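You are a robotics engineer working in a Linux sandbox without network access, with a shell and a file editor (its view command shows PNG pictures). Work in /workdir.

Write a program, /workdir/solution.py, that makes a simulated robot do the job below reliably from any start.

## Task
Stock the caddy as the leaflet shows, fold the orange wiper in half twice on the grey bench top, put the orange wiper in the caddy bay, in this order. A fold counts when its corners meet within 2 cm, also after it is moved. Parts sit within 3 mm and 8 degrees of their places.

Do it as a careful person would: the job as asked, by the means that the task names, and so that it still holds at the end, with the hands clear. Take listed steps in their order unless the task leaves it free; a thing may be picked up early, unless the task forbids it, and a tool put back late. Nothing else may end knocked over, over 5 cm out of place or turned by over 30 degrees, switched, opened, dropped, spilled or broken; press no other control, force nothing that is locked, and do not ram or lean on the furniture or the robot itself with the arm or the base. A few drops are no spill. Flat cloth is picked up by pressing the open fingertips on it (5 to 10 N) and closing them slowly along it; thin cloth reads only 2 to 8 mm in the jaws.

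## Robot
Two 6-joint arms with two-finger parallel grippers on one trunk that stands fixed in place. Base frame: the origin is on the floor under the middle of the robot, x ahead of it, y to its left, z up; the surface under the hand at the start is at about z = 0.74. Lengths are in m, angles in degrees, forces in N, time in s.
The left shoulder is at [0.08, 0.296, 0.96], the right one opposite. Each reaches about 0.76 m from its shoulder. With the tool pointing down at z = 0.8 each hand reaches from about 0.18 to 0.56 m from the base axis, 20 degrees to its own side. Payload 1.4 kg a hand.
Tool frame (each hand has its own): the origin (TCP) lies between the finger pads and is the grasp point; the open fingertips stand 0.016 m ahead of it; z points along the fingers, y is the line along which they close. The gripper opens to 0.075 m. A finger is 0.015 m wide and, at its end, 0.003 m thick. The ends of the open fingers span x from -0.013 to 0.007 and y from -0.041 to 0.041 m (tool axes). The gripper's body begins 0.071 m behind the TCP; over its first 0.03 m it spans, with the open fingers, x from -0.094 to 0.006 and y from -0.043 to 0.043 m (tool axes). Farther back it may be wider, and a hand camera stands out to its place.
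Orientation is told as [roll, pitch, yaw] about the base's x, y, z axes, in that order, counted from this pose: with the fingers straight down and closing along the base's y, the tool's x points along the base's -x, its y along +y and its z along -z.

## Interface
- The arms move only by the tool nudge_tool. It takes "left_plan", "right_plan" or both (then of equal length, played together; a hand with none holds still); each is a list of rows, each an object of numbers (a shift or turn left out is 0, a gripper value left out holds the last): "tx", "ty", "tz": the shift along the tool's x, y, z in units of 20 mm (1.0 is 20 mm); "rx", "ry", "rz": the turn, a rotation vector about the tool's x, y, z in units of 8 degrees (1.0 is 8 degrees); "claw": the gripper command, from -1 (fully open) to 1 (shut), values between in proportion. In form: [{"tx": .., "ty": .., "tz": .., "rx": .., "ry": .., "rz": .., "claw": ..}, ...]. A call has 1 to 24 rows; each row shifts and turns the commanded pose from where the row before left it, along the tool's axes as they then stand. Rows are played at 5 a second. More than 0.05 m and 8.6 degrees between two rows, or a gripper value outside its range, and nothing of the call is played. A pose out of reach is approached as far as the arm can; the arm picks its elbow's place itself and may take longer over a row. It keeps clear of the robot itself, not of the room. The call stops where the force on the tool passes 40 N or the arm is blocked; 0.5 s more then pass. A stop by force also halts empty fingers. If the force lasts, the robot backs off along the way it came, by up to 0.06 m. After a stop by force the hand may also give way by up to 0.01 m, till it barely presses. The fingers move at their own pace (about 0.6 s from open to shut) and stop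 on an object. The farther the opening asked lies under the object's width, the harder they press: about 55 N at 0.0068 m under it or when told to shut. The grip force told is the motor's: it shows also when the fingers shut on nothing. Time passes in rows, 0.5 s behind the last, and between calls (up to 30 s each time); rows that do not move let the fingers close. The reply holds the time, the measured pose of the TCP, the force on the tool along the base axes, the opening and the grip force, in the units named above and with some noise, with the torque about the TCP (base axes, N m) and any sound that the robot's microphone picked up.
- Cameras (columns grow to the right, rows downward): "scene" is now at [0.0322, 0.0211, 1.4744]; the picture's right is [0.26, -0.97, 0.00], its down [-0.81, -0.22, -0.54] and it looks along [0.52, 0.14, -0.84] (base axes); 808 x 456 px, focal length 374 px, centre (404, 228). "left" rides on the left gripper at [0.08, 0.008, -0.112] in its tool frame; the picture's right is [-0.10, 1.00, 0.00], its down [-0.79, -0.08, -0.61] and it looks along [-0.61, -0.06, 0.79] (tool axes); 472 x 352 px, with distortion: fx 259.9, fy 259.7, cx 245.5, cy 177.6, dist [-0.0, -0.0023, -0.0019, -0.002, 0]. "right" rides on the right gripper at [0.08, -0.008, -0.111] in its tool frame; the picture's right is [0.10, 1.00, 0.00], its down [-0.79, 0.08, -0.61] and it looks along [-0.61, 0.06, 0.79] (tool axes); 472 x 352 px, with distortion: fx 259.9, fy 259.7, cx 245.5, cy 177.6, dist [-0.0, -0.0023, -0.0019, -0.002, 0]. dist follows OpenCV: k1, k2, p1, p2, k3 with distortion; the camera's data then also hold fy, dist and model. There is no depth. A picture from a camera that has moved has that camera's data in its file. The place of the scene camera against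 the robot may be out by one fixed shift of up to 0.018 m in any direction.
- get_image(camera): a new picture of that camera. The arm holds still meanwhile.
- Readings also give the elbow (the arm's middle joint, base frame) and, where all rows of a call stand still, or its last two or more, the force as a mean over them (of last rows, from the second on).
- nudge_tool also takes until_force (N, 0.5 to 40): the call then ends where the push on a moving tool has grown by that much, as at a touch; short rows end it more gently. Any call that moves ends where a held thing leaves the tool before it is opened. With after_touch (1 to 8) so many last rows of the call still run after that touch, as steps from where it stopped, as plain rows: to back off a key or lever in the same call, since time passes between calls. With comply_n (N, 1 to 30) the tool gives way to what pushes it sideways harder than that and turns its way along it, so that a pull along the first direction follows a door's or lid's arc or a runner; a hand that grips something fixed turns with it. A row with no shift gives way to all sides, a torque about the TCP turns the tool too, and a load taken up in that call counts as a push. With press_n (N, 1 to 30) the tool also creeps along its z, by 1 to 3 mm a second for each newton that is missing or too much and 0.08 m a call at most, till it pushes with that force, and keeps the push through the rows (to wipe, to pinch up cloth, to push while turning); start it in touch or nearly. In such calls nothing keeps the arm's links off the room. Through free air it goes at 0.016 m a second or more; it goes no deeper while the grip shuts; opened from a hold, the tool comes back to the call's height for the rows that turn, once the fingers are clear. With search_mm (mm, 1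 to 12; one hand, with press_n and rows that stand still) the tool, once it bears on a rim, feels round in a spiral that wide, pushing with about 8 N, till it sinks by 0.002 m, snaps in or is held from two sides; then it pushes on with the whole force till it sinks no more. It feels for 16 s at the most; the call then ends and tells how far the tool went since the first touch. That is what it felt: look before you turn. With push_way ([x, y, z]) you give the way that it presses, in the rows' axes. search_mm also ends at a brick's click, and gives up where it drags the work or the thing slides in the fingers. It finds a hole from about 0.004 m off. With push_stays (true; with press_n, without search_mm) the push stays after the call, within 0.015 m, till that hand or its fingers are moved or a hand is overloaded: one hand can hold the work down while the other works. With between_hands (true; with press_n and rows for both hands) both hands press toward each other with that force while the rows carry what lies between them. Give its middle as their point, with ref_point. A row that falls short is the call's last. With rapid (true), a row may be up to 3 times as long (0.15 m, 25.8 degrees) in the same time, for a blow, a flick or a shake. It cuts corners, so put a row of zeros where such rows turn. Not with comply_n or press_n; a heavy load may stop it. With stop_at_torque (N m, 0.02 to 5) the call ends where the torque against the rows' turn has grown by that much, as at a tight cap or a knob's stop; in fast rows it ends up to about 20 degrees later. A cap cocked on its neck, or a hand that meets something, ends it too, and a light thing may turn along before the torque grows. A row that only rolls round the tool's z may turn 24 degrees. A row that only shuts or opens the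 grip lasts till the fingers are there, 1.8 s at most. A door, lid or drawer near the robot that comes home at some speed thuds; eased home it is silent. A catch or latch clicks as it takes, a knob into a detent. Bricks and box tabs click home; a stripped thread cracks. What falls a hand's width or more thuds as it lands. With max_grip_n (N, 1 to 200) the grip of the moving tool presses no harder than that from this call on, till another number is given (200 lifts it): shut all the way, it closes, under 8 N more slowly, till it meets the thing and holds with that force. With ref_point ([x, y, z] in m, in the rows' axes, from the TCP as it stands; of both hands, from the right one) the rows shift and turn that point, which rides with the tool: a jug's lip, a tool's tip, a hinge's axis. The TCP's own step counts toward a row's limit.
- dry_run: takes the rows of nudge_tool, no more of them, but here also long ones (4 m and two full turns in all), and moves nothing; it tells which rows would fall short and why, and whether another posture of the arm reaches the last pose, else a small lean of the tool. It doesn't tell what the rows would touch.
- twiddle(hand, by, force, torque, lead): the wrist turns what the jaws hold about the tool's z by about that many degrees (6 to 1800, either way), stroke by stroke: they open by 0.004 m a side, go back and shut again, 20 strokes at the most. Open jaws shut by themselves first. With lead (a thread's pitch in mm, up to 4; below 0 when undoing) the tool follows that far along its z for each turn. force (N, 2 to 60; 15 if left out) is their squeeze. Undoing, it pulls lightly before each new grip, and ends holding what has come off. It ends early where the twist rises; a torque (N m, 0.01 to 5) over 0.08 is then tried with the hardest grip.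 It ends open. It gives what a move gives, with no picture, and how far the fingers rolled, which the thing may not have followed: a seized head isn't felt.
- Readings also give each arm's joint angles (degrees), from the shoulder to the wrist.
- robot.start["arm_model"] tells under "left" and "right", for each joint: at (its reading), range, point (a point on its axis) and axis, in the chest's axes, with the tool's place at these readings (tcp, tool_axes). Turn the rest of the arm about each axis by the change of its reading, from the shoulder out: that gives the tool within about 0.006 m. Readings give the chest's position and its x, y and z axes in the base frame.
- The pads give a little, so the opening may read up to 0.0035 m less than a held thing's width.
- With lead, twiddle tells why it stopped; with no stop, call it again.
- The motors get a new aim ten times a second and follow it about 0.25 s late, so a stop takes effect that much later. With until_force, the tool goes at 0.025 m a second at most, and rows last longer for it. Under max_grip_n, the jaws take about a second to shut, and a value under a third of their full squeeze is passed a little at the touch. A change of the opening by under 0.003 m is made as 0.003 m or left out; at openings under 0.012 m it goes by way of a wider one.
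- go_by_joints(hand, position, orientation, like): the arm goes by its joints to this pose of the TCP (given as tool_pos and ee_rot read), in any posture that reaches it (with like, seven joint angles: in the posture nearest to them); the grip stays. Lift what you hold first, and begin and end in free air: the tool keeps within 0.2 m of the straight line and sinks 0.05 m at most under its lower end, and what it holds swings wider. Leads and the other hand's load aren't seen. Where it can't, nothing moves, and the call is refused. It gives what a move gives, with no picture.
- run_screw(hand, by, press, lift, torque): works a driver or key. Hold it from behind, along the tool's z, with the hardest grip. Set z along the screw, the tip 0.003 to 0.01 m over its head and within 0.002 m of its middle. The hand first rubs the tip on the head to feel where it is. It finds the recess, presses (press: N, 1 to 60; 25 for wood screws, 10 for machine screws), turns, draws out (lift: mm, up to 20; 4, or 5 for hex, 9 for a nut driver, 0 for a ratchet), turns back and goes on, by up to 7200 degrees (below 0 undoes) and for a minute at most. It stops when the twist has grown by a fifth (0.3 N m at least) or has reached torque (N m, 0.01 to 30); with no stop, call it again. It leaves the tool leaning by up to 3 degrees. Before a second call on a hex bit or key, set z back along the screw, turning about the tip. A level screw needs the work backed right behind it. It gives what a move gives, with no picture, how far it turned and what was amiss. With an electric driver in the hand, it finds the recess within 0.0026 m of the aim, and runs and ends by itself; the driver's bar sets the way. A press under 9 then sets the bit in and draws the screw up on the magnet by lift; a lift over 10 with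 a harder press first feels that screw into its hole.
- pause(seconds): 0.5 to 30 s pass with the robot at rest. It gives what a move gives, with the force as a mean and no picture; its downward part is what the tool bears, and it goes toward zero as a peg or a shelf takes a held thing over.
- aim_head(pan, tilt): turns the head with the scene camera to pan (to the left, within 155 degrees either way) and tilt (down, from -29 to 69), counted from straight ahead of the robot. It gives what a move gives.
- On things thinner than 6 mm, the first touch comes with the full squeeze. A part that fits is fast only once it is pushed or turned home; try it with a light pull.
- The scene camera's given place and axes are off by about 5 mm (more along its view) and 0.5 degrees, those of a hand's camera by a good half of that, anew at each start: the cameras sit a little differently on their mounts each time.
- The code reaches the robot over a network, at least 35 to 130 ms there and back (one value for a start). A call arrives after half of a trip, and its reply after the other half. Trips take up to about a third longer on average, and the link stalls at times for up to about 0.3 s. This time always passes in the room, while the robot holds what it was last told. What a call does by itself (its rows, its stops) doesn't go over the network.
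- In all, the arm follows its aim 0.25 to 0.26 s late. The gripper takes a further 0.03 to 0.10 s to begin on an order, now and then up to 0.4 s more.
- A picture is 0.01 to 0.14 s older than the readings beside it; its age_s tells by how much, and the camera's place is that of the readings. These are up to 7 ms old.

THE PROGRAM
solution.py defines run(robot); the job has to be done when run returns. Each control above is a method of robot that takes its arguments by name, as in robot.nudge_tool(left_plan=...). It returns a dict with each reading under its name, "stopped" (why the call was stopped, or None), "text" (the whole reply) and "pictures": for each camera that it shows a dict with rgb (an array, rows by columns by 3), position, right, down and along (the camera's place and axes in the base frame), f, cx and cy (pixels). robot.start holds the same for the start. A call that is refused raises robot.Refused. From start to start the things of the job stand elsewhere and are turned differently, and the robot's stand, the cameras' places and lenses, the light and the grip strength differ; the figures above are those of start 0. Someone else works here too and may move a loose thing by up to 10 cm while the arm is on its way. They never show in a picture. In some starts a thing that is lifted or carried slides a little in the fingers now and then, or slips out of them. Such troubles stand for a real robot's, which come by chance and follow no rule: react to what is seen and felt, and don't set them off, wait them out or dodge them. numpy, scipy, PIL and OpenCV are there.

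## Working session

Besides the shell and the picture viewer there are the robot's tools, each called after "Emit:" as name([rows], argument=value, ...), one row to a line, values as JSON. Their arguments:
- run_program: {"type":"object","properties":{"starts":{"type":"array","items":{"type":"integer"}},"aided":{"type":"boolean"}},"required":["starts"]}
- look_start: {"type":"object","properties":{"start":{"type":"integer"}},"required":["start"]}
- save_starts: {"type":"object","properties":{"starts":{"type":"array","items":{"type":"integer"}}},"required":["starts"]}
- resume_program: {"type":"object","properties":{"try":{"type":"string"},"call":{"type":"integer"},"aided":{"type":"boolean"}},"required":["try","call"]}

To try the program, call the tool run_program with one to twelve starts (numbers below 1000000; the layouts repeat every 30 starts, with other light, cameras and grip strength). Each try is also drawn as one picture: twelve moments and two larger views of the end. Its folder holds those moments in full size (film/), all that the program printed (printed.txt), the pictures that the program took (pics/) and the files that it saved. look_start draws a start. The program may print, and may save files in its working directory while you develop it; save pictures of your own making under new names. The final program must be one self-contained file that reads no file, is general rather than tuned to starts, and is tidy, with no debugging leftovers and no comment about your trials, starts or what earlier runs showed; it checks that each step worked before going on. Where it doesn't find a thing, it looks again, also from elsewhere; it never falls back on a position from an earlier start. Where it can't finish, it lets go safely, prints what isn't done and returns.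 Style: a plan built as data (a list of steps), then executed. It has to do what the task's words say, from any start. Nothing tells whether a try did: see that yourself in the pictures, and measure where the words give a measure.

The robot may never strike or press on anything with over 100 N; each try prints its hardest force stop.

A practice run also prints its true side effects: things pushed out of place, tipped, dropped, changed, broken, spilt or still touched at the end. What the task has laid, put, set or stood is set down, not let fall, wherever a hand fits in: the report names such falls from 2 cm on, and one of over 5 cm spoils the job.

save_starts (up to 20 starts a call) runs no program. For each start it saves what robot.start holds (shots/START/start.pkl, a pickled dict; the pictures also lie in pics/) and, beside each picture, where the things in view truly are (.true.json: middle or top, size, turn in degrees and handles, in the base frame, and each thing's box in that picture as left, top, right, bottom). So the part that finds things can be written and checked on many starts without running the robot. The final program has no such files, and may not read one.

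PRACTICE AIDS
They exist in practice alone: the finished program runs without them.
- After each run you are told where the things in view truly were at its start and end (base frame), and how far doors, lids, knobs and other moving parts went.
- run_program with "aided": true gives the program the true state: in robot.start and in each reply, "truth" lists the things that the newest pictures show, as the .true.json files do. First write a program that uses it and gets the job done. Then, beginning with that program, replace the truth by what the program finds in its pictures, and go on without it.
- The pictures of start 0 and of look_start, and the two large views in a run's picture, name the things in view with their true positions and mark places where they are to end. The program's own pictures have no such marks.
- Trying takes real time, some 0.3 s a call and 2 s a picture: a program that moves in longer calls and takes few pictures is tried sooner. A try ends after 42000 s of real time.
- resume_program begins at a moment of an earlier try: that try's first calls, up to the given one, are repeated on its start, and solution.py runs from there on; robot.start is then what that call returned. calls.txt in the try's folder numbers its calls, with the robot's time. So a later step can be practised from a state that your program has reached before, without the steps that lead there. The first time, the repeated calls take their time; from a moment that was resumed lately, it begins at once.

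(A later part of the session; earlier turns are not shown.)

Emit:
resume_program(try="096_start25", call=182, aided=true)

```text
start 25: the program ran to its end; ended at 357 s after 21 calls; force stops 0; side effects: none; picture: runs/102_start25/film.png
truly, at the start (base frame, m): oil bottle middle [0.507, 0.265, 0.784], turned -85.0 degrees; spirit bottle middle [0.41, 0.229, 0.778], turned -69.0 degrees; grease pot middle [0.462, 0.385, 0.764], turned 4.0 degrees; polish bottle middle [0.58, 0.252, 0.774], turned -128.0 degrees; swab tube middle [0.555, 0.142, 0.78], turned 46.0 degrees; brass brush middle [0.453, 0.217, 0.781], turned -90.0 degrees; go gauge middle [0.301, 0.254, 0.773], turned -85.0 degrees; loupe middle [0.197, 0.29, 0.761], turned 62.0 degrees; no-go gauge middle [0.254, 0.328, 0.773], turned -67.0 degrees; bristle brush middle [0.225, 0.215, 0.781], turned -93.0 degrees; orange wiper middle [0.373, -0.197, 0.763], its own corners [[0.375, -0.222, 0.741], [0.304, -0.263, 0.741], [0.411, -0.177, 0.748], [0.425, -0.092, 0.741]], 23% lying open; grey bench top top [0.498, -0.16, 0.74], turned -90.0 degrees; caddy bay top [0.298, 0.055, 0.744], turned -90.0 degrees; care caddy middle [0.348, 0.055, 0.752], turned -90.0 degrees; leaflet middle [0.707, -0.02, 0.873], turned -88.0 degrees
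truly, at the end (base frame, m): oil bottle middle [0.507, 0.265, 0.784], turned -85.0 degrees; spirit bottle middle [0.41, 0.229, 0.778], turned -69.0 degrees; grease pot middle [0.462, 0.385, 0.764], turned 4.0 degrees; polish bottle middle [0.58, 0.252, 0.774], turned -128.0 degrees; swab tube middle [0.555, 0.142, 0.78], turned 46.0 degrees; brass brush middle [0.453, 0.217, 0.781], turned -90.0 degrees; go gauge middle [0.301, 0.254, 0.773], turned -85.0 degrees; loupe middle [0.197, 0.29, 0.761], turned 62.0 degrees; no-go gauge middle [0.254, 0.328, 0.773], turned -67.0 degrees; bristle brush middle [0.225, 0.215, 0.781], turned -93.0 degrees; orange wiper middle [0.392, -0.272, 0.748], its own corners [[0.441, -0.375, 0.743], [0.457, -0.372, 0.741], [0.426, -0.381, 0.748], [0.446, -0.145, 0.741]], 33% lying open; grey bench top top [0.498, -0.16, 0.74], turned -90.0 degrees; caddy bay top [0.298, 0.055, 0.744], turned -90.0 degrees
```

```bash
cd /workdir/dev; ./V.sh 2 4 0.8 2,3,4,5
```

```text
== 101_start25
c1 # strip fold1 err [0.0154 0.0106] all 0.293
c9 closed [0.0019]
c9 wiper closed [[0.441, -0.375, 0.743], [0.456, -0.372, 0.741], [0.462, -0.111, 0.753], [0.45, -0.113, 0.754]] 0.47 0.768 
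c10 closed [0.0019]
c14 wiper down [[0.441, -0.375, 0.743], [0.456, -0.372, 0.741], [0.448, -0.363, 0.759], [0.439, -0.355, 0.759]] 0.26 0.782 
c19 wiper # square [[0.441, -0.375, 0.743], [0.457, -0.373, 0.741], [0.453, -0.365, 0.748], [0.443, -0.358, 0.749]] 0.26 0.774 
c19 # square fold1 err [0.0162 0.0122] all 0.022
c19 misfit [0.1259 0.1452 0.1557 0.1484] 0.0033 -0.0049 0.0053
== 102_start25
c1 # strip fold1 err [0.0154 0.0106] all 0.293
c11 closed [0.0016]
c11 wiper closed [[0.441, -0.375, 0.743], [0.456, -0.372, 0.741], [0.457, -0.122, 0.749], [0.444, -0.119, 0.75]] 0.46 0.768 
c12 closed [0.0016]
c16 wiper down [[0.441, -0.375, 0.743], [0.457, -0.372, 0.741], [0.435, -0.371, 0.746], [0.446, -0.145, 0.741]] 0.33 0.777 
c21 wiper # square [[0.441, -0.375, 0.743], [0.457, -0.372, 0.741], [0.426, -0.381, 0.748], [0.446, -0.145, 0.741]] 0.33 0.774 
c21 # square fold1 err [0.2301 0.033 ] all 0.2369
c21 misfit [0.1314 0.2353 0.16   0.1453] 0.0187 -0.0067 0.0421
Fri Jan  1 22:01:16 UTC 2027
```

View /workdir/view/v.png

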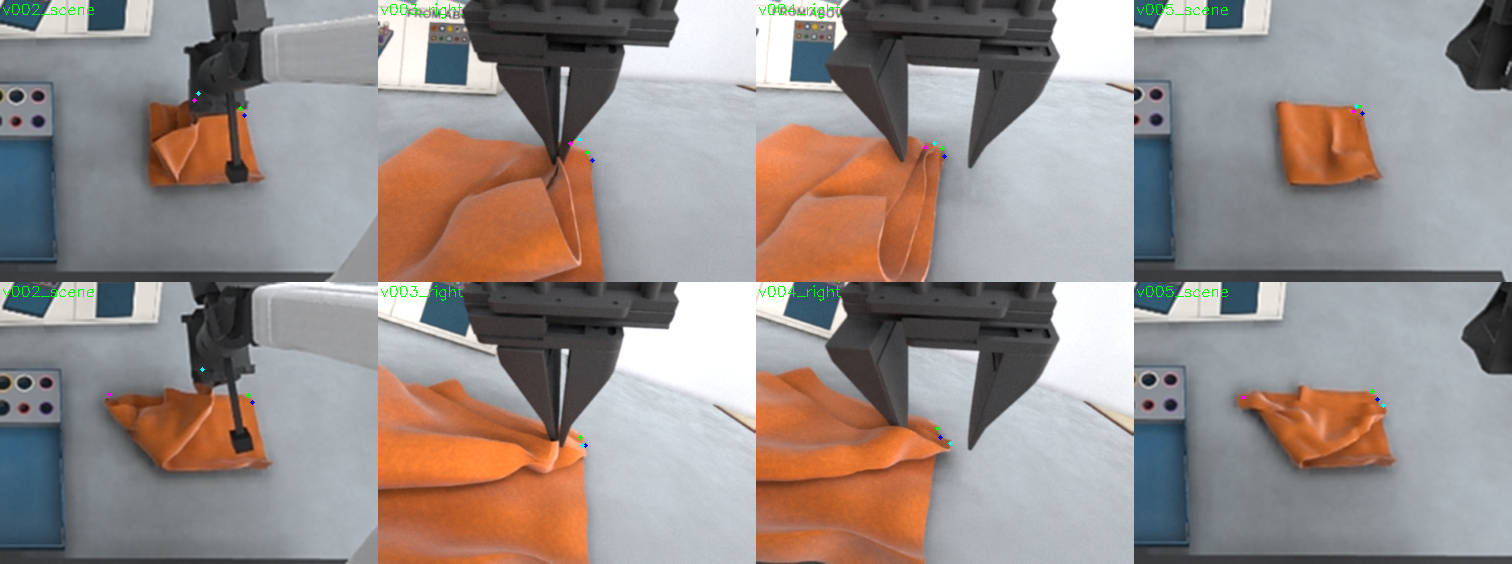

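```bash
cd /workdir/dev; for r in 101 102; do grep -E "lag|touch|chosen|aim" ../runs/${r}_start25/log.txt | cut -c1-200; grep -E "^c(5|6|7|8|9|10|11) " ../runs/${r}_start25/moves.txt | cut -c1-190; done
```

```text
[1s c1 t323.9] chosen 2.6 [(-1, 25, array([ 0.4196, -0.0887]))]
[7s c5 t332.0] touch {'right': (array([-2.2,  0.2, -1.1]), array([-0.7, -1.2,  7.4]))}
[9s c6 t333.1] lag 0.9 3.5 0.0251 [-0.2  2.8  4.1]
[12s c7 t334.4] lag -0.3 3.7 0.0157 [-0.1  4.   2.7]
[15s c8 t335.6] lag -1.4 3.6 0.0059 [0.2 3.4 5.4]
[19s c9 t337.1] lag -7.3 3.3 0.0019 [0.  1.7 5.6]
[23s c10 t338.7] aim [ 0.417  -0.1065  0.7415] [ 0.4101 -0.3476  0.7415]
c5 t332.0 right at [ 0.4171 -0.0869  0.7578] off [-1.2 -1.3 -1.2] [-0.19 -0.07  0.38 -0.11 -0.24  0.59] F [-0.7 -1.2  7.4] open 0.0354 {} None []
c6 t333.1 right at [ 0.4163 -0.0907  0.7576] off [-0.6  1.  -0.3] [-0.08  0.26 -0.62  0.89 -0.53  0.4 ] F [-0.2  2.8  4.1] open 0.0251 {} None []
c7 t334.4 right at [ 0.4168 -0.0958  0.7576] off [-0.7  0.7 -0. ] [-0.18  0.07 -0.36  0.64 -0.75  0.3 ] F [-0.1  4.   2.7] open 0.0157 {} None []
c8 t335.6 right at [ 0.4149 -0.1008  0.7585] off [-0.6 -3.2  0.9] [-0.2  -0.24  0.17  0.43  0.2  -0.22] F [0.2 3.4 5.4] open 0.0059 {} None []
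c9 t337.1 right at [ 0.4192 -0.1097  0.7652] off [ 2.5 -7.3  7.7] [-0.46 -1.01 -0.09  1.31  1.33 -0.54] F [0.  1.7 5.6] open 0.0019 {} None []
c10 t338.7 right at [ 0.4219 -0.109   0.7902] off [2.7 0.6 0.1] [-0.11  0.18 -0.25 -0.38  0.09 -0.04] F [-0.3 -0.5 -1.2] open 0.0019 {} None []
c11 t342.2 right at [ 0.4119 -0.2676  0.8096] off [ 0.   0.7 -0.7] [ 0.02  0.05  0.19 -0.36 -0.15  0.18] F [ 1.2 -0.2 -0.9] open 0.0019 {} None []
[1s c1 t323.9] chosen 2.6 [(-1, 25, array([ 0.4196, -0.0887]))]
[8s c7 t334.0] touch {'right': (array([-1.4, -0.2, -0.9]), array([-0.5,  0.6,  8. ]))}
[9s c8 t335.2] lag 0.5 3.5 0.0259 [-0.6  3.6  3. ]
[12s c9 t336.4] lag 0.1 3.6 0.0159 [0.  2.2 4.2]
[16s c10 t337.9] lag -5.3 3.6 0.0113 [-0.1  3.4  6.3]
[20s c11 t339.4] lag -8.1 2.3 0.0016 [0.  2.2 4.7]
[23s c12 t341.0] aim [ 0.4178 -0.1062  0.7415] [ 0.4101 -0.3476  0.7415]
c5 t331.4 right at [ 0.4215 -0.0845  0.7697] off [2.3 1.8 1.9] [ 0.05  0.03 -0.51  0.13  0.12  0.02] F [-0.3 -0.2 -0.4] open 0.0356 {} None []
c6 t332.4 right at [ 0.4201 -0.0847  0.7679] off [ 2.  -0.2  0.1] [-0.24  0.01  0.03 -0.42 -0.1   0.18] F [ 0.3  0.4 -0.1] open 0.0356 {} None []
c7 t334.0 right at [ 0.4179 -0.0865  0.758 ] off [-1.2 -0.4 -1. ] [-0.03  0.01  0.19 -0.03 -0.22  0.01] F [-0.5  0.6  8. ] open 0.0356 {} None []
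c8 t335.2 right at [ 0.4172 -0.0906  0.7576] off [-1.   1.4 -0.4] [ 0.12  0.25 -0.5   0.71 -0.26  0.28] F [-0.6  3.6  3. ] open 0.0259 {} None []
c9 t336.4 right at [ 0.4167 -0.0949  0.7575] off [-1.5  1.1 -0.4] [ 0.04  0.05 -0.16  0.41 -0.45  0.25] F [0.  2.2 4.2] open 0.0159 {} None []
c10 t337.9 right at [ 0.4143 -0.1041  0.758 ] off [-2. -7.  0.] [-0.48 -0.14  0.16  1.09  0.17 -0.64] F [-0.1  3.4  6.3] open 0.0113 {} None []
c11 t339.4 right at [ 0.4134 -0.1099  0.7583] off [-4.1 -7.6  0.2] [-0.22 -0.29  0.43  1.29  0.68 -0.25] F [0.  2.2 4.7] open 0.0016 {} None []
```

```bash
cd /workdir/dev; cat > c47t.py <<'EOF'
def gather(rig,hand,hold,weight=4.0,push=3.3,late=0.5):
    miss=touch_down(rig,{hand:hold.pose()},{hand:weight})[hand]
    arm=rig.arms[hand]; way=unit(hold.pinch.drift)
    ops=line(arm.opening,0.014,max(2,int((arm.opening-0.014)/0.0035)))
    lags=[]
    for part,share in ((ops,1),(np.array([0.010,0.006,0.003,0.0]),late)):
        poses=[shifted(hold.pose(each),miss) for each in part]
        rig.press({hand:poses},{hand:[share*push*way-weight*UP]*len(part)},{hand:part})
        lags.append(np.round(1e3*(tip_of(poses[-1])-tip_of(arm.pose)),1)[1:]); rig.look(hand)
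    rises=(0,0,0.003,0.01,0.025)
    rig.press({hand:[shifted(arm.pose,r*UP) for r in rises]},{hand:[-s*weight*UP for s in (0.6,0.2,0,0,0)]},{hand:[0]*5})
    dbg('lags',lags,'closed',[arm.opening])
    return hold.moved(pose_of(at_height(miss,0)))
def trial(rig,room,A,D,rise,**k):
    c=W('before'); left=c[c[:,1]>-0.23]; 
    corner=at_height([left[:,0].max(),left[:,1].max()],WIPER_Z)
    point=corner-[A,0,0]; inward=level(-90)
    holds=choose_holds(room,{'right':[edge_gather(point,inward,D,rise=rise)]},rig.arms['left'].balls)
    hover_over(rig,room,holds,0.04)
    closer=Outline(rig.look('right'),point)
    d=closer.points[closer.sure]-point
    near=(np.abs(d[:,0])<0.03)&(np.abs(d[:,1])<0.03)
    off=np.median(d[near,1])*level(90)
    h=gather(rig,'right',holds["right"].moved(pose_of(off)),**k)
    p=h.pose(0)
    rig.move({'right':[shifted(p,0.05*UP+0.03*inward)]},step=0.015); rig.look('right'); c2=W('up'); l2=c2[c[:,1]>-0.23]
    dbg('RES',A,D,rise,k,'before',np.round(1e3*left[:,:2]).tolist(),'up z',np.round(1e3*(l2[:,2]-0.74)),'dy',np.round(1e3*(l2[:,1]-left[:,1])),rig.arms['right'].opening)
    rig.move({'right':[shifted(p,0.02*UP-0.01*inward),shifted(p,0.012*UP-0.005*inward)]},step=0.015)
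    p=rig.arms['right'].pose; ops=line(0.003,0.05,6)
    rig.press({'right':[shifted(p,-inward*x/2) for x in ops]},{},{'right':ops})
    rig.shift({'right':0.04*UP},step=0.012); rig.look('right')
def run(robot):
    rig,caddy=dev_setup(robot,park=False); room=dev_room(caddy); rig.look('scene')
    for A,D,rise,k in ARGS:
        try: trial(rig,room,A,D,rise,**k)
        except Trouble as e: dbg('TROUBLE',e); let_go(rig,room,['right'])
    park(rig,room); survey(rig,'end')
EOF
./B.sh c47t.py '[(0.045,0.044,0.0035,{}),(0.045,0.028,0.0035,{}),(0.05,0.044,0.0035,{}),(0.05,0.034,0.0035,{}),(0.04,0.028,0.0035,{}),(0.04,0.034,0.0035,{})]'
```

```text
(no output)
```

Emit:
resume_program(try="096_start25", call=182, aided=true)

```text
start 25: the program ran to its end; ended at 438 s after 101 calls; force stops 0; side effects: none; picture: runs/103_start25/film.png
truly, at the start (base frame, m): oil bottle middle [0.507, 0.265, 0.784], turned -85.0 degrees; spirit bottle middle [0.41, 0.229, 0.778], turned -69.0 degrees; grease pot middle [0.462, 0.385, 0.764], turned 4.0 degrees; polish bottle middle [0.58, 0.252, 0.774], turned -128.0 degrees; swab tube middle [0.555, 0.142, 0.78], turned 46.0 degrees; brass brush middle [0.453, 0.217, 0.781], turned -90.0 degrees; go gauge middle [0.301, 0.254, 0.773], turned -85.0 degrees; loupe middle [0.197, 0.29, 0.761], turned 62.0 degrees; no-go gauge middle [0.254, 0.328, 0.773], turned -67.0 degrees; bristle brush middle [0.225, 0.215, 0.781], turned -93.0 degrees; orange wiper middle [0.373, -0.197, 0.763], its own corners [[0.375, -0.222, 0.741], [0.304, -0.263, 0.741], [0.411, -0.177, 0.748], [0.425, -0.092, 0.741]], 23% lying open; grey bench top top [0.498, -0.16, 0.74], turned -90.0 degrees; caddy bay top [0.298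, 0.055, 0.744], turned -90.0 degrees; care caddy middle [0.348, 0.055, 0.752], turned -90.0 degrees; leaflet middle [0.707, -0.02, 0.873], turned -88.0 degrees
truly, at the end (base frame, m): oil bottle middle [0.507, 0.265, 0.784], turned -85.0 degrees; spirit bottle middle [0.41, 0.229, 0.778], turned -69.0 degrees; grease pot middle [0.462, 0.385, 0.764], turned 4.0 degrees; polish bottle middle [0.58, 0.252, 0.774], turned -128.0 degrees; swab tube middle [0.555, 0.142, 0.78], turned 46.0 degrees; brass brush middle [0.453, 0.217, 0.781], turned -90.0 degrees; go gauge middle [0.301, 0.254, 0.773], turned -85.0 degrees; loupe middle [0.197, 0.29, 0.761], turned 62.0 degrees; no-go gauge middle [0.254, 0.328, 0.773], turned -67.0 degrees; bristle brush middle [0.225, 0.215, 0.781], turned -93.0 degrees; orange wiper middle [0.391, -0.225, 0.746], its own corners [[0.441, -0.375, 0.743], [0.461, -0.361, 0.741], [0.467, -0.09, 0.759], [0.441, -0.096, 0.752]], 46% lying open; grey bench top top [0.498, -0.16, 0.74], turned -90.0 degrees; caddy bay top [0.298, 0.055, 0.744], turned -90.0 degrees
```

```bash
cd /workdir/dev; R=$(ls ../runs | tail -1); grep -E "RES|lags|TROUB|Error" ../runs/$R/log.txt | sed 's/array//g' | cut -c1-200; python3 full.py 6 0.55 $R:2,3,4,7,8,9,12,13,14,17,18,19,22,23,24,27,28,29
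```

```text
[26s c10 t337.6] lags [([-0.4, -0.6]), ([ 0.5, -2.3])] closed [0.0024]
[30s c12 t338.7] RES 0.045 0.044 0.0035 {} before [[462.0, -83.0], [452.0, -85.0]] up z [62. 42.] dy [-63. -67.] 0.0024
[63s c27 t355.3] lags [([-2.6,  0.2]), ([-3.5, -0.8])] closed [0.0024]
[67s c29 t356.5] RES 0.045 0.028 0.0035 {} before [[462.0, -88.0], [450.0, -98.0]] up z [76. 60.] dy [-54. -48.] 0.0024
[104s c44 t374.1] lags [([-3. , -0.4]), ([-3.3, -0.7])] closed [0.003]
[107s c46 t375.3] RES 0.05 0.044 0.0035 {} before [[459.0, -77.0], [447.0, -84.0]] up z [80. 58.] dy [-75. -73.] 0.003
[132s c60 t391.3] lags [([-1.6, -0.3]), ([-5. , -0.7])] closed [0.003]
[134s c62 t392.4] RES 0.05 0.034 0.0035 {} before [[463.0, -96.0], [441.0, -101.0]] up z [83. 62.] dy [-58. -57.] 0.003
[166s c77 t409.6] lags [([ 0.9, -0.2]), ([-1.8, -1.5])] closed [0.0024]
[169s c79 t410.8] RES 0.04 0.028 0.0035 {} before [[463.0, -87.0], [437.0, -95.0]] up z [62. 63.] dy [-66. -56.] 0.0024
[198s c93 t426.7] lags [([ 3.2, -0.8]), ([-1.7, -1.3])] closed [0.003]
[200s c95 t427.9] RES 0.04 0.034 0.0035 {} before [[469.0, -91.0], [440.0, -97.0]] up z [75. 63.] dy [-67. -63.] 0.003
```

View /workdir/view/v.png

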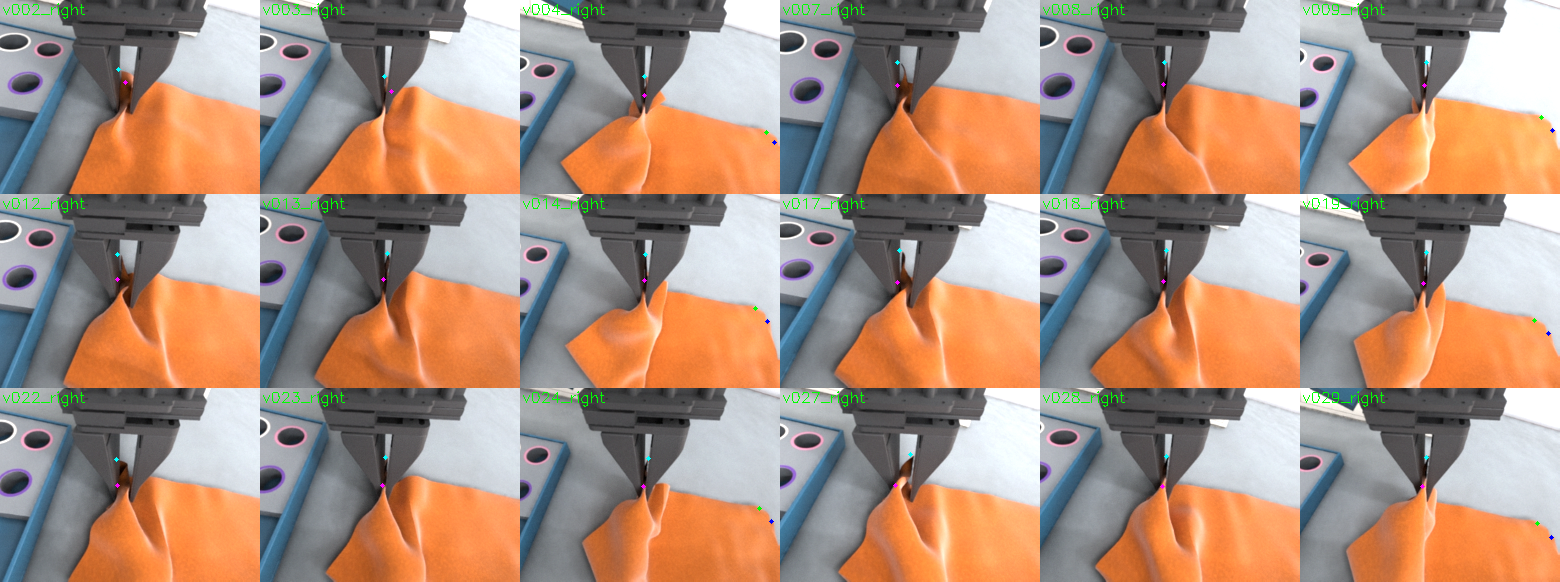

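```bash
cd /workdir/dev; cat >> c43lib.py <<'EOF'
def gather(rig,hand,hold,weight=4.0,push=3.3,late=0.5):
    miss=touch_down(rig,{hand:hold.pose()},{hand:weight})[hand]
    arm=rig.arms[hand]; way=unit(hold.pinch.drift)
    ops=line(arm.opening,0.014,max(2,int((arm.opening-0.014)/0.0035)))
    lags=[]
    for part,share in ((ops,1),(np.array([0.010,0.006,0.003,0.0]),late)):
        poses=[shifted(hold.pose(each),miss) for each in part]
        rig.press({hand:poses},{hand:[share*push*way-weight*UP]*len(part)},{hand:part})
        lags.append(np.round(1e3*(tip_of(poses[-1])-tip_of(arm.pose)),1)[1:])
    rig.look(hand); W('closed')
    rises=(0,0,0.003,0.01,0.025)
    rig.press({hand:[shifted(arm.pose,r*UP) for r in rises]},{hand:[-s*weight*UP for s in (0.6,0.2,0,0,0)]},{hand:[0]*5})
    dbg('lags',lags,'closed',[arm.opening])
    return hold.moved(pose_of(at_height(miss,0)))
def rolled(axes,t,angle): return Rotation.from_rotvec(np.cross(UP,t)*np.radians(angle)).as_matrix()@axes
def take_edge(rig,room,end,point,D,rise):
    holds=choose_holds(room,{'right':[edge_gather(point,end.inward,D,rise=rise)]},rig.arms['left'].balls)
    hover_over(rig,room,holds,0.04)
    closer=Outline(rig.look('right'),point)
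    along, inward = ((closer.points[closer.sure] - point) @ way for way in (end.along, end.inward))
    near = (np.abs(along) < 0.03) & (np.abs(inward) < 0.02)
    off=np.median(inward[near])*end.inward; dbg('edge off',off)
    return gather(rig,'right',holds["right"].moved(pose_of(off)))
def stow(rig,room,o,A=0.05,D=0.036,RISE=0.0075,ROLL=35,DRAG=0.015,L=0.125):
    end=Hem.toward(o,-90); t=level(-90)
    h=take_edge(rig,room,end,end.corners['right']-A*end.along,D,RISE)
    aim=carry(room.caddy,BAY_MIDDLE+[0.07-A,-0.073+D-0.008,0]); aim[2]=BAY_Z+0.004
    axes=turn_about_z(-heading_of(end.along))[:3,:3]@h.axes
    dbg('aim',aim,heading_of(end.along))
    st=[(L+DRAG,L+0.06)]+[(1.08*up-0.016+DRAG,up) for up in np.linspace(L,0.03,5)]+[(0,0.018)]
    carry_wiper(rig,room,{'right':[aim-b*t+u*UP for b,u in st][0]},{'right':rolled(axes,t,ROLL/2)}) if 0 else None
    p=tip_of(rig.arms['right'].pose); top=aim-st[0][0]*t+st[0][1]*UP
    lead_wiper(rig,room,{'right':[p+[0,0.02,0.04],p+[0,0.06,0.09],at_height(p+[0,0.09,0],top[2]+0.01)]},{'right':h.axes}); rig.look('scene')
    p=tip_of(rig.arms['right'].pose)
    lead_wiper(rig,room,{'right':line(p,top,5)},{'right':rolled(axes,t,ROLL)},rest=3); rig.look('scene'); W('hanging')
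    lead_wiper(rig,room,{'right':[aim-b*t+u*UP for b,u in st[1:]]},{'right':rolled(axes,t,ROLL)},step=0.02); rig.look('right'); W('down')
    p=rig.arms['right'].pose; ops=line(0.008,0.035,5)
    rig.press({'right':[shifted(p,x/2*UP*np.sin(np.radians(ROLL))) for x in ops]},{},{'right':ops},rest=2); rig.look('right')
    p=rig.arms['right'].pose
    rig.move({'right':[shifted(p,-0.05*p[:3,2]),shifted(p,-0.05*p[:3,2]+0.04*UP)]},step=0.012)
    park(rig,room); o=survey(rig,'stowed')
EOF
cat > c48t.py <<'EOF'
def run(robot):
    rig,caddy=dev_setup(robot,park=False); room=dev_room(caddy)
    stow(rig,room,survey(rig,'square'),ARGS)
EOF
grep -n "BAY_" src/25_things.py | head; ./B.sh c48t.py ''; tail -2 ../runs/101_start25/calls.txt | cut -c1-100
```

```text
5:BAY_Z = BENCH_Z + 0.004
6:BAY_MIDDLE, BAY_HALF = np.array([-0.05, 0.0, 0.0]), 0.096
200 353.2 s nudge_tool
201 353.3 s get_image
```

Emit:
resume_program(try="101_start25", call=201, aided=true)

```text
start 25: the program ran to its end; ended at 388 s after 20 calls; force stops 0; side effects: none; picture: runs/104_start25/film.png
truly, at the start (base frame, m): oil bottle middle [0.507, 0.265, 0.784], turned -85.0 degrees; spirit bottle middle [0.41, 0.229, 0.778], turned -69.0 degrees; grease pot middle [0.462, 0.385, 0.764], turned 4.0 degrees; polish bottle middle [0.58, 0.252, 0.774], turned -128.0 degrees; swab tube middle [0.555, 0.142, 0.78], turned 46.0 degrees; brass brush middle [0.453, 0.217, 0.781], turned -90.0 degrees; go gauge middle [0.301, 0.254, 0.773], turned -85.0 degrees; loupe middle [0.197, 0.29, 0.761], turned 62.0 degrees; no-go gauge middle [0.254, 0.328, 0.773], turned -67.0 degrees; bristle brush middle [0.225, 0.215, 0.781], turned -93.0 degrees; orange wiper middle [0.373,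 -0.197, 0.763], its own corners [[0.375, -0.222, 0.741], [0.304, -0.263, 0.741], [0.411, -0.177, 0.748], [0.425, -0.092, 0.741]], 23% lying open; grey bench top top [0.498, -0.16, 0.74], turned -90.0 degrees; caddy bay top [0.298, 0.055, 0.744], turned -90.0 degrees; care caddy middle [0.348, 0.055, 0.752], turned -90.0 degrees; leaflet middle [0.707, -0.02, 0.873], turned -88.0 degrees
truly, at the end (base frame, m): oil bottle middle [0.507, 0.265, 0.784], turned -85.0 degrees; spirit bottle middle [0.41, 0.229, 0.778], turned -69.0 degrees; grease pot middle [0.462, 0.385, 0.764], turned 4.0 degrees; polish bottle middle [0.58, 0.252, 0.774], turned -128.0 degrees; swab tube middle [0.555, 0.142, 0.78], turned 46.0 degrees; brass brush middle [0.453, 0.217, 0.781], turned -90.0 degrees; go gauge middle [0.301, 0.254, 0.773], turned -85.0 degrees; loupe middle [0.197, 0.29, 0.761], turned 62.0 degrees; no-go gauge middle [0.254, 0.328, 0.773], turned -67.0 degrees; bristle brush middle [0.225, 0.215, 0.781], turned -93.0 degrees; orange wiper middle [0.311, 0.057, 0.752], its own corners [[0.351, -0.022, 0.748], [0.362, -0.03, 0.748], [0.361, -0.027, 0.76], [0.357, -0.016, 0.761]], 25% lying open; grey bench top top [0.498, -0.16, 0.74], turned -90.0 degrees; caddy bay top [0.298, 0.055, 0.744], turned -90.0 degrees
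```

```bash
cd /workdir/dev; T='closed|down|# stowed|hanging' X='lags|aim' ./V.sh 1 4 0.8 1,2,3,4,5,6,7
```

```text
== 104_start25
c1 # square fold1 err [0.0162 0.0122] all 0.022
c8 wiper closed [[0.435, -0.337, 0.744], [0.439, -0.357, 0.742], [0.446, -0.35, 0.768], [0.438, -0.345, 0.766]] 0.23 0.774 
c9 lags [([-7.3, -1.5]), ([-4.6, -2.8])] closed [0.0062]
c9 aim [0.3177 0.0095 0.748 ] -0.7346956071188043
c13 wiper hanging [[0.358, 0.145, 0.927], [0.365, 0.126, 0.924], [0.369, 0.128, 0.951], [0.361, 0.133, 0.949]] 0.12 0.953 
c15 wiper down [[0.353, 0.009, 0.772], [0.36, -0.011, 0.771], [0.355, -0.008, 0.798], [0.348, -0.003, 0.794]] 0.23 0.798 
c20 wiper # stowed [[0.351, -0.022, 0.748], [0.362, -0.03, 0.748], [0.361, -0.027, 0.76], [0.357, -0.016, 0.761]] 0.25 0.778 
c20 # stowed fold1 err [0.0136 0.0117] all 0.0197
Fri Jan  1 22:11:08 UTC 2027
```

View /workdir/view/v.png

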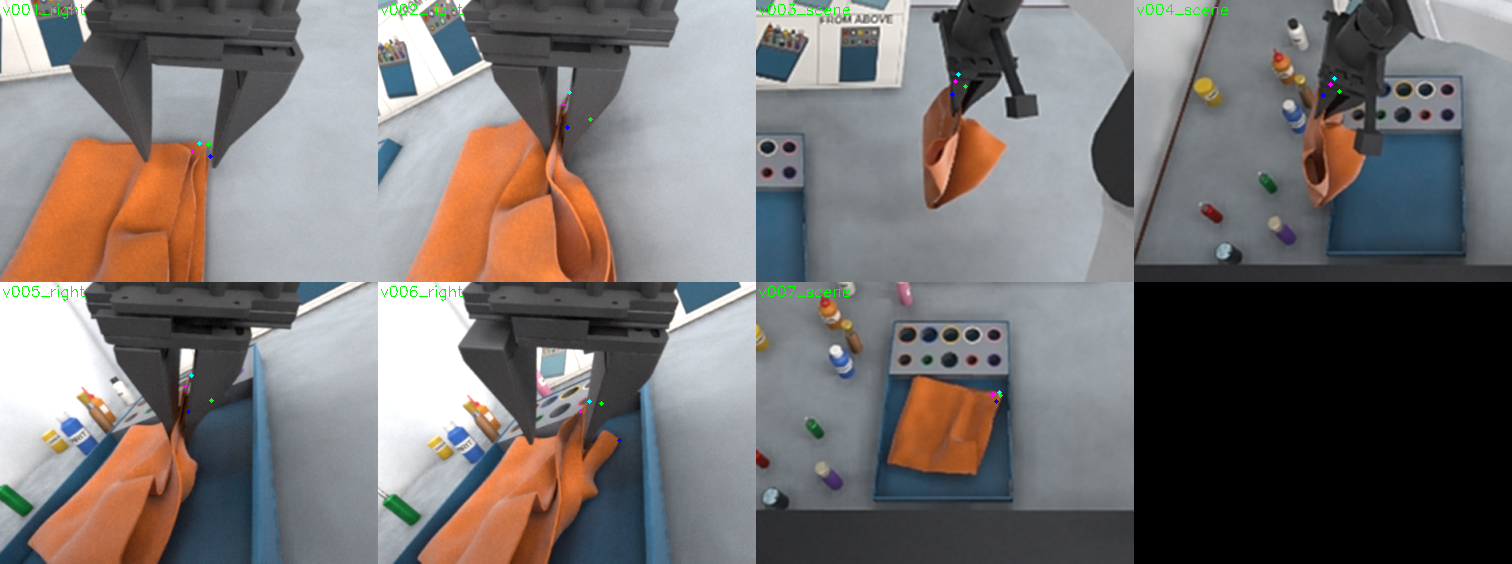

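```bash
cd /workdir/dev; cp src/66_folding.py old_66e.py; cp src/62_handling.py old_62e.py; cp src/64_spreading.py old_64e.py; python3 - <<'EOF'
s=open('src/62_handling.py').read()
s=s.replace('''    least_lean: int = -20
    rise: float = 0.0
''','''    rise: float = 0.0
    weight: float = 7.0
''').replace('range(pinch.least_lean, 56, 5)','range(-20, 56, 5)')
a=s.index('def lift_off'); b=s.index('def set_down')
s=s[:a]+'''def lift_off(rig, weights, height=0.025, opening=None):
    """Take the weights off the fingertips before they rise, so that they do not skid."""
    rises, shares = (0, 0, 0.003, 0.01, height), (0.6, 0.2, 0, 0, 0)
    rig.press({hand: [shifted(rig.arms[hand].pose, rise * UP) for rise in rises] for hand in weights},
              {hand: [-share * weight * UP for share in shares] for hand, weight in weights.items()},
              None if opening is None else dict.fromkeys(weights, [opening] * len(rises)))


def close_on(rig, holds):
    """Press the fingertips on the cloth, close them along it and lift; returns the holds as they came about."""
    weights = {hand: hold.pinch.weight for hand, hold in holds.items()}
    misses = touch_down(rig, {hand: hold.pose() for hand, hold in holds.items()}, weights)
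    for until, push in ((0.014, 3.3), (0.0, 1.6)):
        for _ in range(3):
            count = int(max(max(rig.arms[hand].opening for hand in holds) - until, 0) / 0.0036) + 1
            openings = {hand: line(rig.arms[hand].opening, until, count) for hand in holds}
            ways = {hand: [shifted(hold.pose(each), misses[hand]) for each in openings[hand]] for hand, hold in holds.items()}
            forces = {hand: [push * unit(hold.pinch.drift) - weights[hand] * UP] * count for hand, hold in holds.items()}
            if not rig.press(ways, forces, openings):
                break
    [rig.look(hand) for hand in holds]; W('closed')  #dbg
    lift_off(rig, weights, opening=0.0)
    dbg('closed', [rig.arms[hand].opening for hand in holds])  #dbg
    if not all(THINNEST <= rig.arms[hand].opening < THICKEST for hand in holds):
        raise Trouble("the fingers did not catch the wiper")
    return {hand: hold.moved(pose_of(at_height(misses[hand], 0))) for hand, hold in holds.items()}


'''+s[b:]
s=s.replace('''# Openings of the jaws: with nothing in them, with a good hold on cloth at the least, with one ply at the most.
EMPTY, THINNEST, ONE_PLY = 0.0002, 0.0008, 0.0031''','''# Openings of the jaws: empty, the least with a good hold, the most with one ply, the most with any cloth.
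EMPTY, THINNEST, ONE_PLY, THICKEST = 0.0002, 0.0008, 0.0031, 0.018''').replace('opening < 0.012 and tip','opening < THICKEST and tip')
s=s.replace("    [rig.look(hand) for hand in holds]; FE('placed')  #dbg\n","    FE('placed')  #dbg\n").replace("    [rig.look(hand) for hand in holds]; FE('opened')  #dbg\n","    [rig.look(hand) for hand in holds]; FE('opened')  #dbg\n")
open('src/62_handling.py','w').write(s)

s=open('src/64_spreading.py').read()
s=s.replace("facing * ahead, (turn / 12) ** 2))","facing * ahead,\n                             (turn / 12) ** 2, weight=4.5))")
a=s.index('def lies_flat'); b=s.index('def hem_to_smooth')
s=s[:a]+s[b:]
s=s.replace('''def spread_wiper(rig, room, outline, attempt):
    """One go at getting the cloth flat, by the means that its outline and the goes so far suggest."""
    hem = hem_to_smooth(room, outline)
    if hem and attempt % 6 < 5:
''','''def fetch_back(rig, room, outline):
    """Take cloth that lies on the caddy, or where its tips cannot be had, to the free part of the bench."""
    places = outline.middle + np.r_[np.zeros((1, 3)), 0.04 * level(np.arange(0, 360, 60))] + 0.006 * UP
    pleats = [Pinch(place, level(heading), cost=1e3 * np.sum((place - outline.middle) ** 2))
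              for place in places if WIPER_CHART.read(outline.depth, place) > 0.015 for heading in range(0, 180, 30)]
    holds = choose_holds(room, {"right": pleats}, rig.arms["left"].balls)
    hover_over(rig, room, holds, 0.05)
    close_on(rig, holds)
    draw_along(rig, room, {"right": working_corner(room) + [0.12, -0.3, 0]}, {"right": tool_axes(30, 10)}, level(-90), 0.22)
    let_go(rig, room)


def spread_wiper(rig, room, outline, attempt):
    """One go at getting the cloth flat, by the means that its outline and the goes so far suggest."""
    hem = hem_to_smooth(room, outline)
    if outline.middle[1] > room.caddy[1, 3] - CADDY_HALF[1] or attempt % 8 == 7:
        fetch_back(rig, room, outline)
    elif hem and attempt % 8 != 4:
''')
open('src/64_spreading.py','w').write(s)
EOF
cat > src/66_folding.py <<'EOF'
# ---------------------------------------------------------------- folding the wiper

HALF_SIDE = WIPER_SIDE / 2
FINGER_WIDTH = 0.015
PLEAT_INSET = 0.012
TAUT = 0.003
# The upper ply of the first fold is cut this much short, for what it gains as the crease springs up.
SPRING = 0.006
# An edge of several plies is gathered this far from the cloth's own corners, and this deep.
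CORNER_GAP, GATHER_DEPTH = 0.045, 0.032
# The second fold's way: the share of the distance gone, and the height.
FLIP = [(0.07, 0.026), (0.18, 0.04), (0.33, 0.05), (0.5, 0.054), (0.67, 0.051), (0.82, 0.043), (0.91, 0.034), (0.96, 0.025), (1, 0.012)]


@dataclass
class Hem:
    """An edge of the wiper, with a corner for each hand of someone who faces it from outside."""

    corners: dict

    @classmethod
    def toward(cls, outline, heading):
        return cls({hand: outline.frame[(outline.frame @ level(heading - 45 * side)).argmax()] for hand, side in SIDE.items()})

    @property
    def middle(self):
        return np.mean(list(self.corners.values()), 0)

    @property
    def along(self):
        return unit(self.corners["right"] - self.corners["left"])

    @property
    def inward(self):
        return np.cross(UP, self.along)


def far_hem(outline):
    """The hem that faces away from the robot, if the half behind it lies smooth."""
    for left, right in permutations(outline.corners, 2):
        hem = Hem({"left": left.point, "right": right.point})
        offsets = (outline.points - hem.middle) @ np.c_[hem.along, hem.inward]
        half = offsets[offsets[:, 1] < 0.9 * HALF_SIDE]
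        waviness = np.abs(np.minimum(HALF_SIDE - np.abs(half[:, 0]), half[:, 1])).max()
        misfit = abs(np.linalg.norm(left.point - right.point) - WIPER_SIDE)
        if abs(wrapped(heading_of(hem.inward) - 180)) < 35 and misfit < 0.03: dbg('far hem', round(misfit, 4), round(waviness, 4), round(left.blunt, 4), round(right.blunt, 4), round(outline.area / WIPER_SIDE**2, 3))  #dbg
        if abs(wrapped(heading_of(hem.inward) - 180)) < 35 and misfit < 0.01 and waviness < 0.012 and max(left.blunt, right.blunt) < 0.009:
            return hem


def lies_flat(room, outline):
    return outline.area > 0.85 * WIPER_SIDE**2 and far_hem(outline) is not None


def lies_halved(room, outline):
    return outline.misfit(WIPER_SIDE, HALF_SIDE - 0.01) < 0.02


def lies_quartered(room, outline):
    return outline.misfit(HALF_SIDE - 0.005, HALF_SIDE - 0.005) < 0.025


def lies_in_bay(room, outline):
    offsets = carry(np.linalg.inv(room.caddy), outline.points) - BAY_MIDDLE
    return lies_quartered(room, outline) and np.abs(offsets[:, :2]).max() < BAY_HALF + 0.008


def crease_behind(hem):
    """The line along which the first fold brings the far hem onto the near one."""
    return Hem({other(hand): corner + (HALF_SIDE - SPRING) * hem.inward for hand, corner in hem.corners.items()})


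def crease_pleats(end, inward):
    """The pleats that raise a crease near one of its ends, for a hand that stands either way round."""
    return [Pinch(end + inset * inward, np.cross(UP, inward), facing=facing)
            for facing, inset in ((inward, PLEAT_INSET), (-inward, PLEAT_INSET + FINGER_WIDTH))]


def fold_first(rig, room, outline, attempt):
    """Lift the flat cloth by the middles of its side edges and lay it out doubled, the crease nearest."""
    hem = far_hem(outline)
    crease = crease_behind(hem)
    pinches = {hand: crease_pleats(crease.corners[hand], side * crease.along) for hand, side in SIDE.items()}
    place = np.array([max(room.front + 0.03, 0.33), working_corner(room)[1], WIPER_Z + PLY])
    motion = taking(crease.corners["left"], -90 - heading_of(crease.along), place)
    holds = choose_holds(room, pinches, motions=[motion])
    hover_over(rig, room, holds, 0.08)
    views = [rig.look(hand) for hand in SIDE]
    seen = {name: corners_seen(views, corner, outline.middle - corner, 0.02) for name, corner in hem.corners.items()}
    if not any(seen.values()):
        raise Trouble("the wiper is not where it was")
    closer = crease_behind(Hem({name: seen[name][0].point if seen[name] else corner for name, corner in hem.corners.items()}))
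    holds = close_on(rig, {hand: hold.moved(pose_of(closer.corners[hand] - crease.corners[hand])) for hand, hold in holds.items()})
    ends = {hand: hold.moved(motion) for hand, hold in holds.items()}
    for hand, end in ends.items():
        ahead = level(180) * PLEAT_OPENING / 2
        end.pinch = replace(end.pinch, place=end.pinch.place + ahead + TAUT / 2 * level(90 * SIDE[hand]), drift=-ahead)
    lay_out(rig, room, ends, level(180), 0.135, 0.015)


def gather_edge(rig, room, hem, point, plies):
    """Take all plies at a point of an edge: one fingertip pins them while the other sweeps along the bench."""
    opening = GATHER_DEPTH + 0.008
    pinch = Pinch(at_height(point + (GATHER_DEPTH - opening / 2) * hem.inward, BENCH_Z + 0.0015), hem.inward, opening,
                  hem.inward * opening / 2, rise=plies * PLY - 0.0005, weight=4.0)
    holds = choose_holds(room, {"right": [pinch]}, rig.arms["left"].balls)
    hover_over(rig, room, holds, 0.04)
    closer = Outline(rig.look("right"), point)
    along, inward = ((closer.points[closer.sure] - point) @ way for way in (hem.along, hem.inward))
    near = (np.abs(along) < 0.03) & (np.abs(inward) < 0.02)
    if near.sum() < 15:
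        raise Trouble("the wiper is not where it was")
    dbg('edge off', np.median(inward[near]), near.sum())  #dbg
    return close_on(rig, {"right": holds["right"].moved(pose_of(np.median(inward[near]) * hem.inward))})["right"]


def fold_second(rig, room, outline, attempt):
    """Bring the doubled cloth's left end over onto its right one, low and with its edge curled up."""
    end, goal = Hem.toward(outline, 90), Hem.toward(outline, -90)
    hold = gather_edge(rig, room, end, end.corners["left"] + CORNER_GAP * end.along, 2)
    start = hold.pinch.at(0)
    aim = at_height(goal.corners["right"] - CORNER_GAP * goal.along + (GATHER_DEPTH - 0.013) * goal.inward, start[2])
    lead_wiper(rig, room, {"right": [start + share * (aim - start) + up * UP for share, up in FLIP]}, {"right": hold.axes}, step=0.02, rest=2)
    rig.look('right'); FE('down')  #dbg
    openings = line(0.003, 0.045, 6)
    rig.press({"right": [shifted(rig.arms["right"].pose, -each / 2 * goal.inward) for each in openings]}, {}, {"right": openings}, rest=2)
    rig.look('right')  #dbg
    rig.shift({"right": 0.05 * UP}, step=0.012)


def stow_wiper(rig, room, outline, attempt):
    """Lift the folded cloth by its open end and lay it out in the bay, from the left to the right."""
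    end = Hem.toward(outline, -90)
    hold = gather_edge(rig, room, end, end.corners["right"] - CORNER_GAP * end.along, 4)
    way = level(heading_of(room.caddy[:3, 0]) - 80)
    aim = at_height(carry(room.caddy, BAY_MIDDLE + [0.07 - CORNER_GAP, GATHER_DEPTH - 0.072, 0]), BAY_Z + 0.004)
    upright = hold.moved(turn_about_z(heading_of(-way) - heading_of(end.inward))).axes
    axes = {"right": Rotation.from_rotvec(35 * np.cross(UP, way), degrees=True).as_matrix() @ upright}
    stations = [(0.14, 0.185)] + [(1.08 * up, up) for up in np.linspace(0.125, 0.03, 5)] + [(0, 0.018)]
    track = [aim - back * way + up * UP for back, up in stations]
    start = tips(rig)["right"]
    rising = [start + back * end.inward + up * UP for back, up in ((0.02, 0.04), (0.06, 0.09), (0.09, 0.175))]
    lead_wiper(rig, room, {"right": rising}, {"right": hold.axes})
    lead_wiper(rig, room, {"right": line(rising[-1], track[0], 5)}, axes, rest=3)
    rig.look('scene'); FE('hanging')  #dbg
    lead_wiper(rig, room, {"right": track[1:]}, axes, step=0.02)
    pose, openings = rig.arms["right"].pose, line(0.008, 0.035, 5)
    rig.press({"right": [shifted(pose, 0.3 * each * UP) for each in openings]}, {}, {"right": openings}, rest=2)
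    rig.look('right')  #dbg
    pose = rig.arms["right"].pose
    rig.move({"right": [shifted(pose, up * UP - 0.05 * pose[:3, 2]) for up in (0, 0.04)]}, step=0.012)
EOF
cat > c49.py <<'EOF'
STEPS=[('spread',spread_wiper,lies_flat),('fold1',fold_first,lies_halved),('fold2',fold_second,lies_quartered),('stow',stow_wiper,lies_in_bay)]
def cloth_loop(rig,room,index,until):
    attempt=0; o=survey(rig,'start')
    while _D.time<until:
        name,do,check=STEPS[index]
        try:
            do(rig,room,o,attempt); park(rig,room)
        except Trouble as e:
            dbg('TROUBLE',name,e); let_go(rig,room)
        attempt+=name=='spread'
        o=survey(rig,name)
        if name=='fold1': SE('')
        holding=next((k for k in range(index,-1,-1) if STEPS[k][2](room,o)),-1)
        dbg('RESULT',name,holding==index)
        index=holding+1
        if index==4: dbg('DONE'); index=0; attempt=0; 
def run(robot):
    rig,caddy=dev_setup(robot); room=dev_room(caddy)
    cloth_loop(rig,room,0,520)
EOF
python3 build.py c49.py; python3 -c "import ast;ast.parse(open('../solution.py').read())"; python3 - <<'EOF'
import sys; sys.path.insert(0,'/workdir/dev')
from rooms import *
import glob
_D=sys.modules['lib']._D if 'lib' in sys.modules else None
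for f in ['../runs/096_start25/v000_scene.pkl','../runs/101_start25/v000_scene.pkl','../runs/104_start25/v000_scene.pkl','../runs/104_start25/v007_scene.pkl']:
    v=load_view(f); o=Outline(v); room=room_of(25,True)
    print(f,lies_flat(room,o),lies_halved(room,o),lies_quartered(room,o),lies_in_bay(room,o))
EOF
```

```text
far hem 0.0015 0.2869 0.001 0.0049 0.983
far hem 0.0012 0.006 0.0057 0.0009 0.983
misfit [0.2688 0.2938 0.2994 0.2956] 0.0055 -0.0097 0.0139
misfit [0.2688 0.2938 0.2994 0.2956] 0.0055 -0.0097 0.0139
misfit [0.2688 0.2938 0.2994 0.2956] 0.0055 -0.0097 0.0139
../runs/096_start25/v000_scene.pkl True False False False
misfit [0.1321 0.2956 0.1464 0.2942] 0.0024 -0.0062 0.0051
misfit [0.1321 0.2956 0.1464 0.2942] 0.0024 -0.0062 0.0051
misfit [0.1321 0.2956 0.1464 0.2942] 0.0024 -0.0062 0.0051
../runs/101_start25/v000_scene.pkl False True False False
misfit [0.1259 0.1453 0.1557 0.1484] 0.0033 -0.005 0.0057
misfit [0.1259 0.1453 0.1557 0.1484] 0.0033 -0.005 0.0057
misfit [0.1259 0.1453 0.1557 0.1484] 0.0033 -0.005 0.0057
../runs/104_start25/v000_scene.pkl False False True False
misfit [0.135  0.1473 0.155  0.1355] 0.0035 -0.0042 0.0062
misfit [0.135  0.1473 0.155  0.1355] 0.0035 -0.0042 0.0062
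misfit [0.135  0.1473 0.155  0.1355] 0.0035 -0.0042 0.0062
../runs/104_start25/v007_scene.pkl False False True True
```

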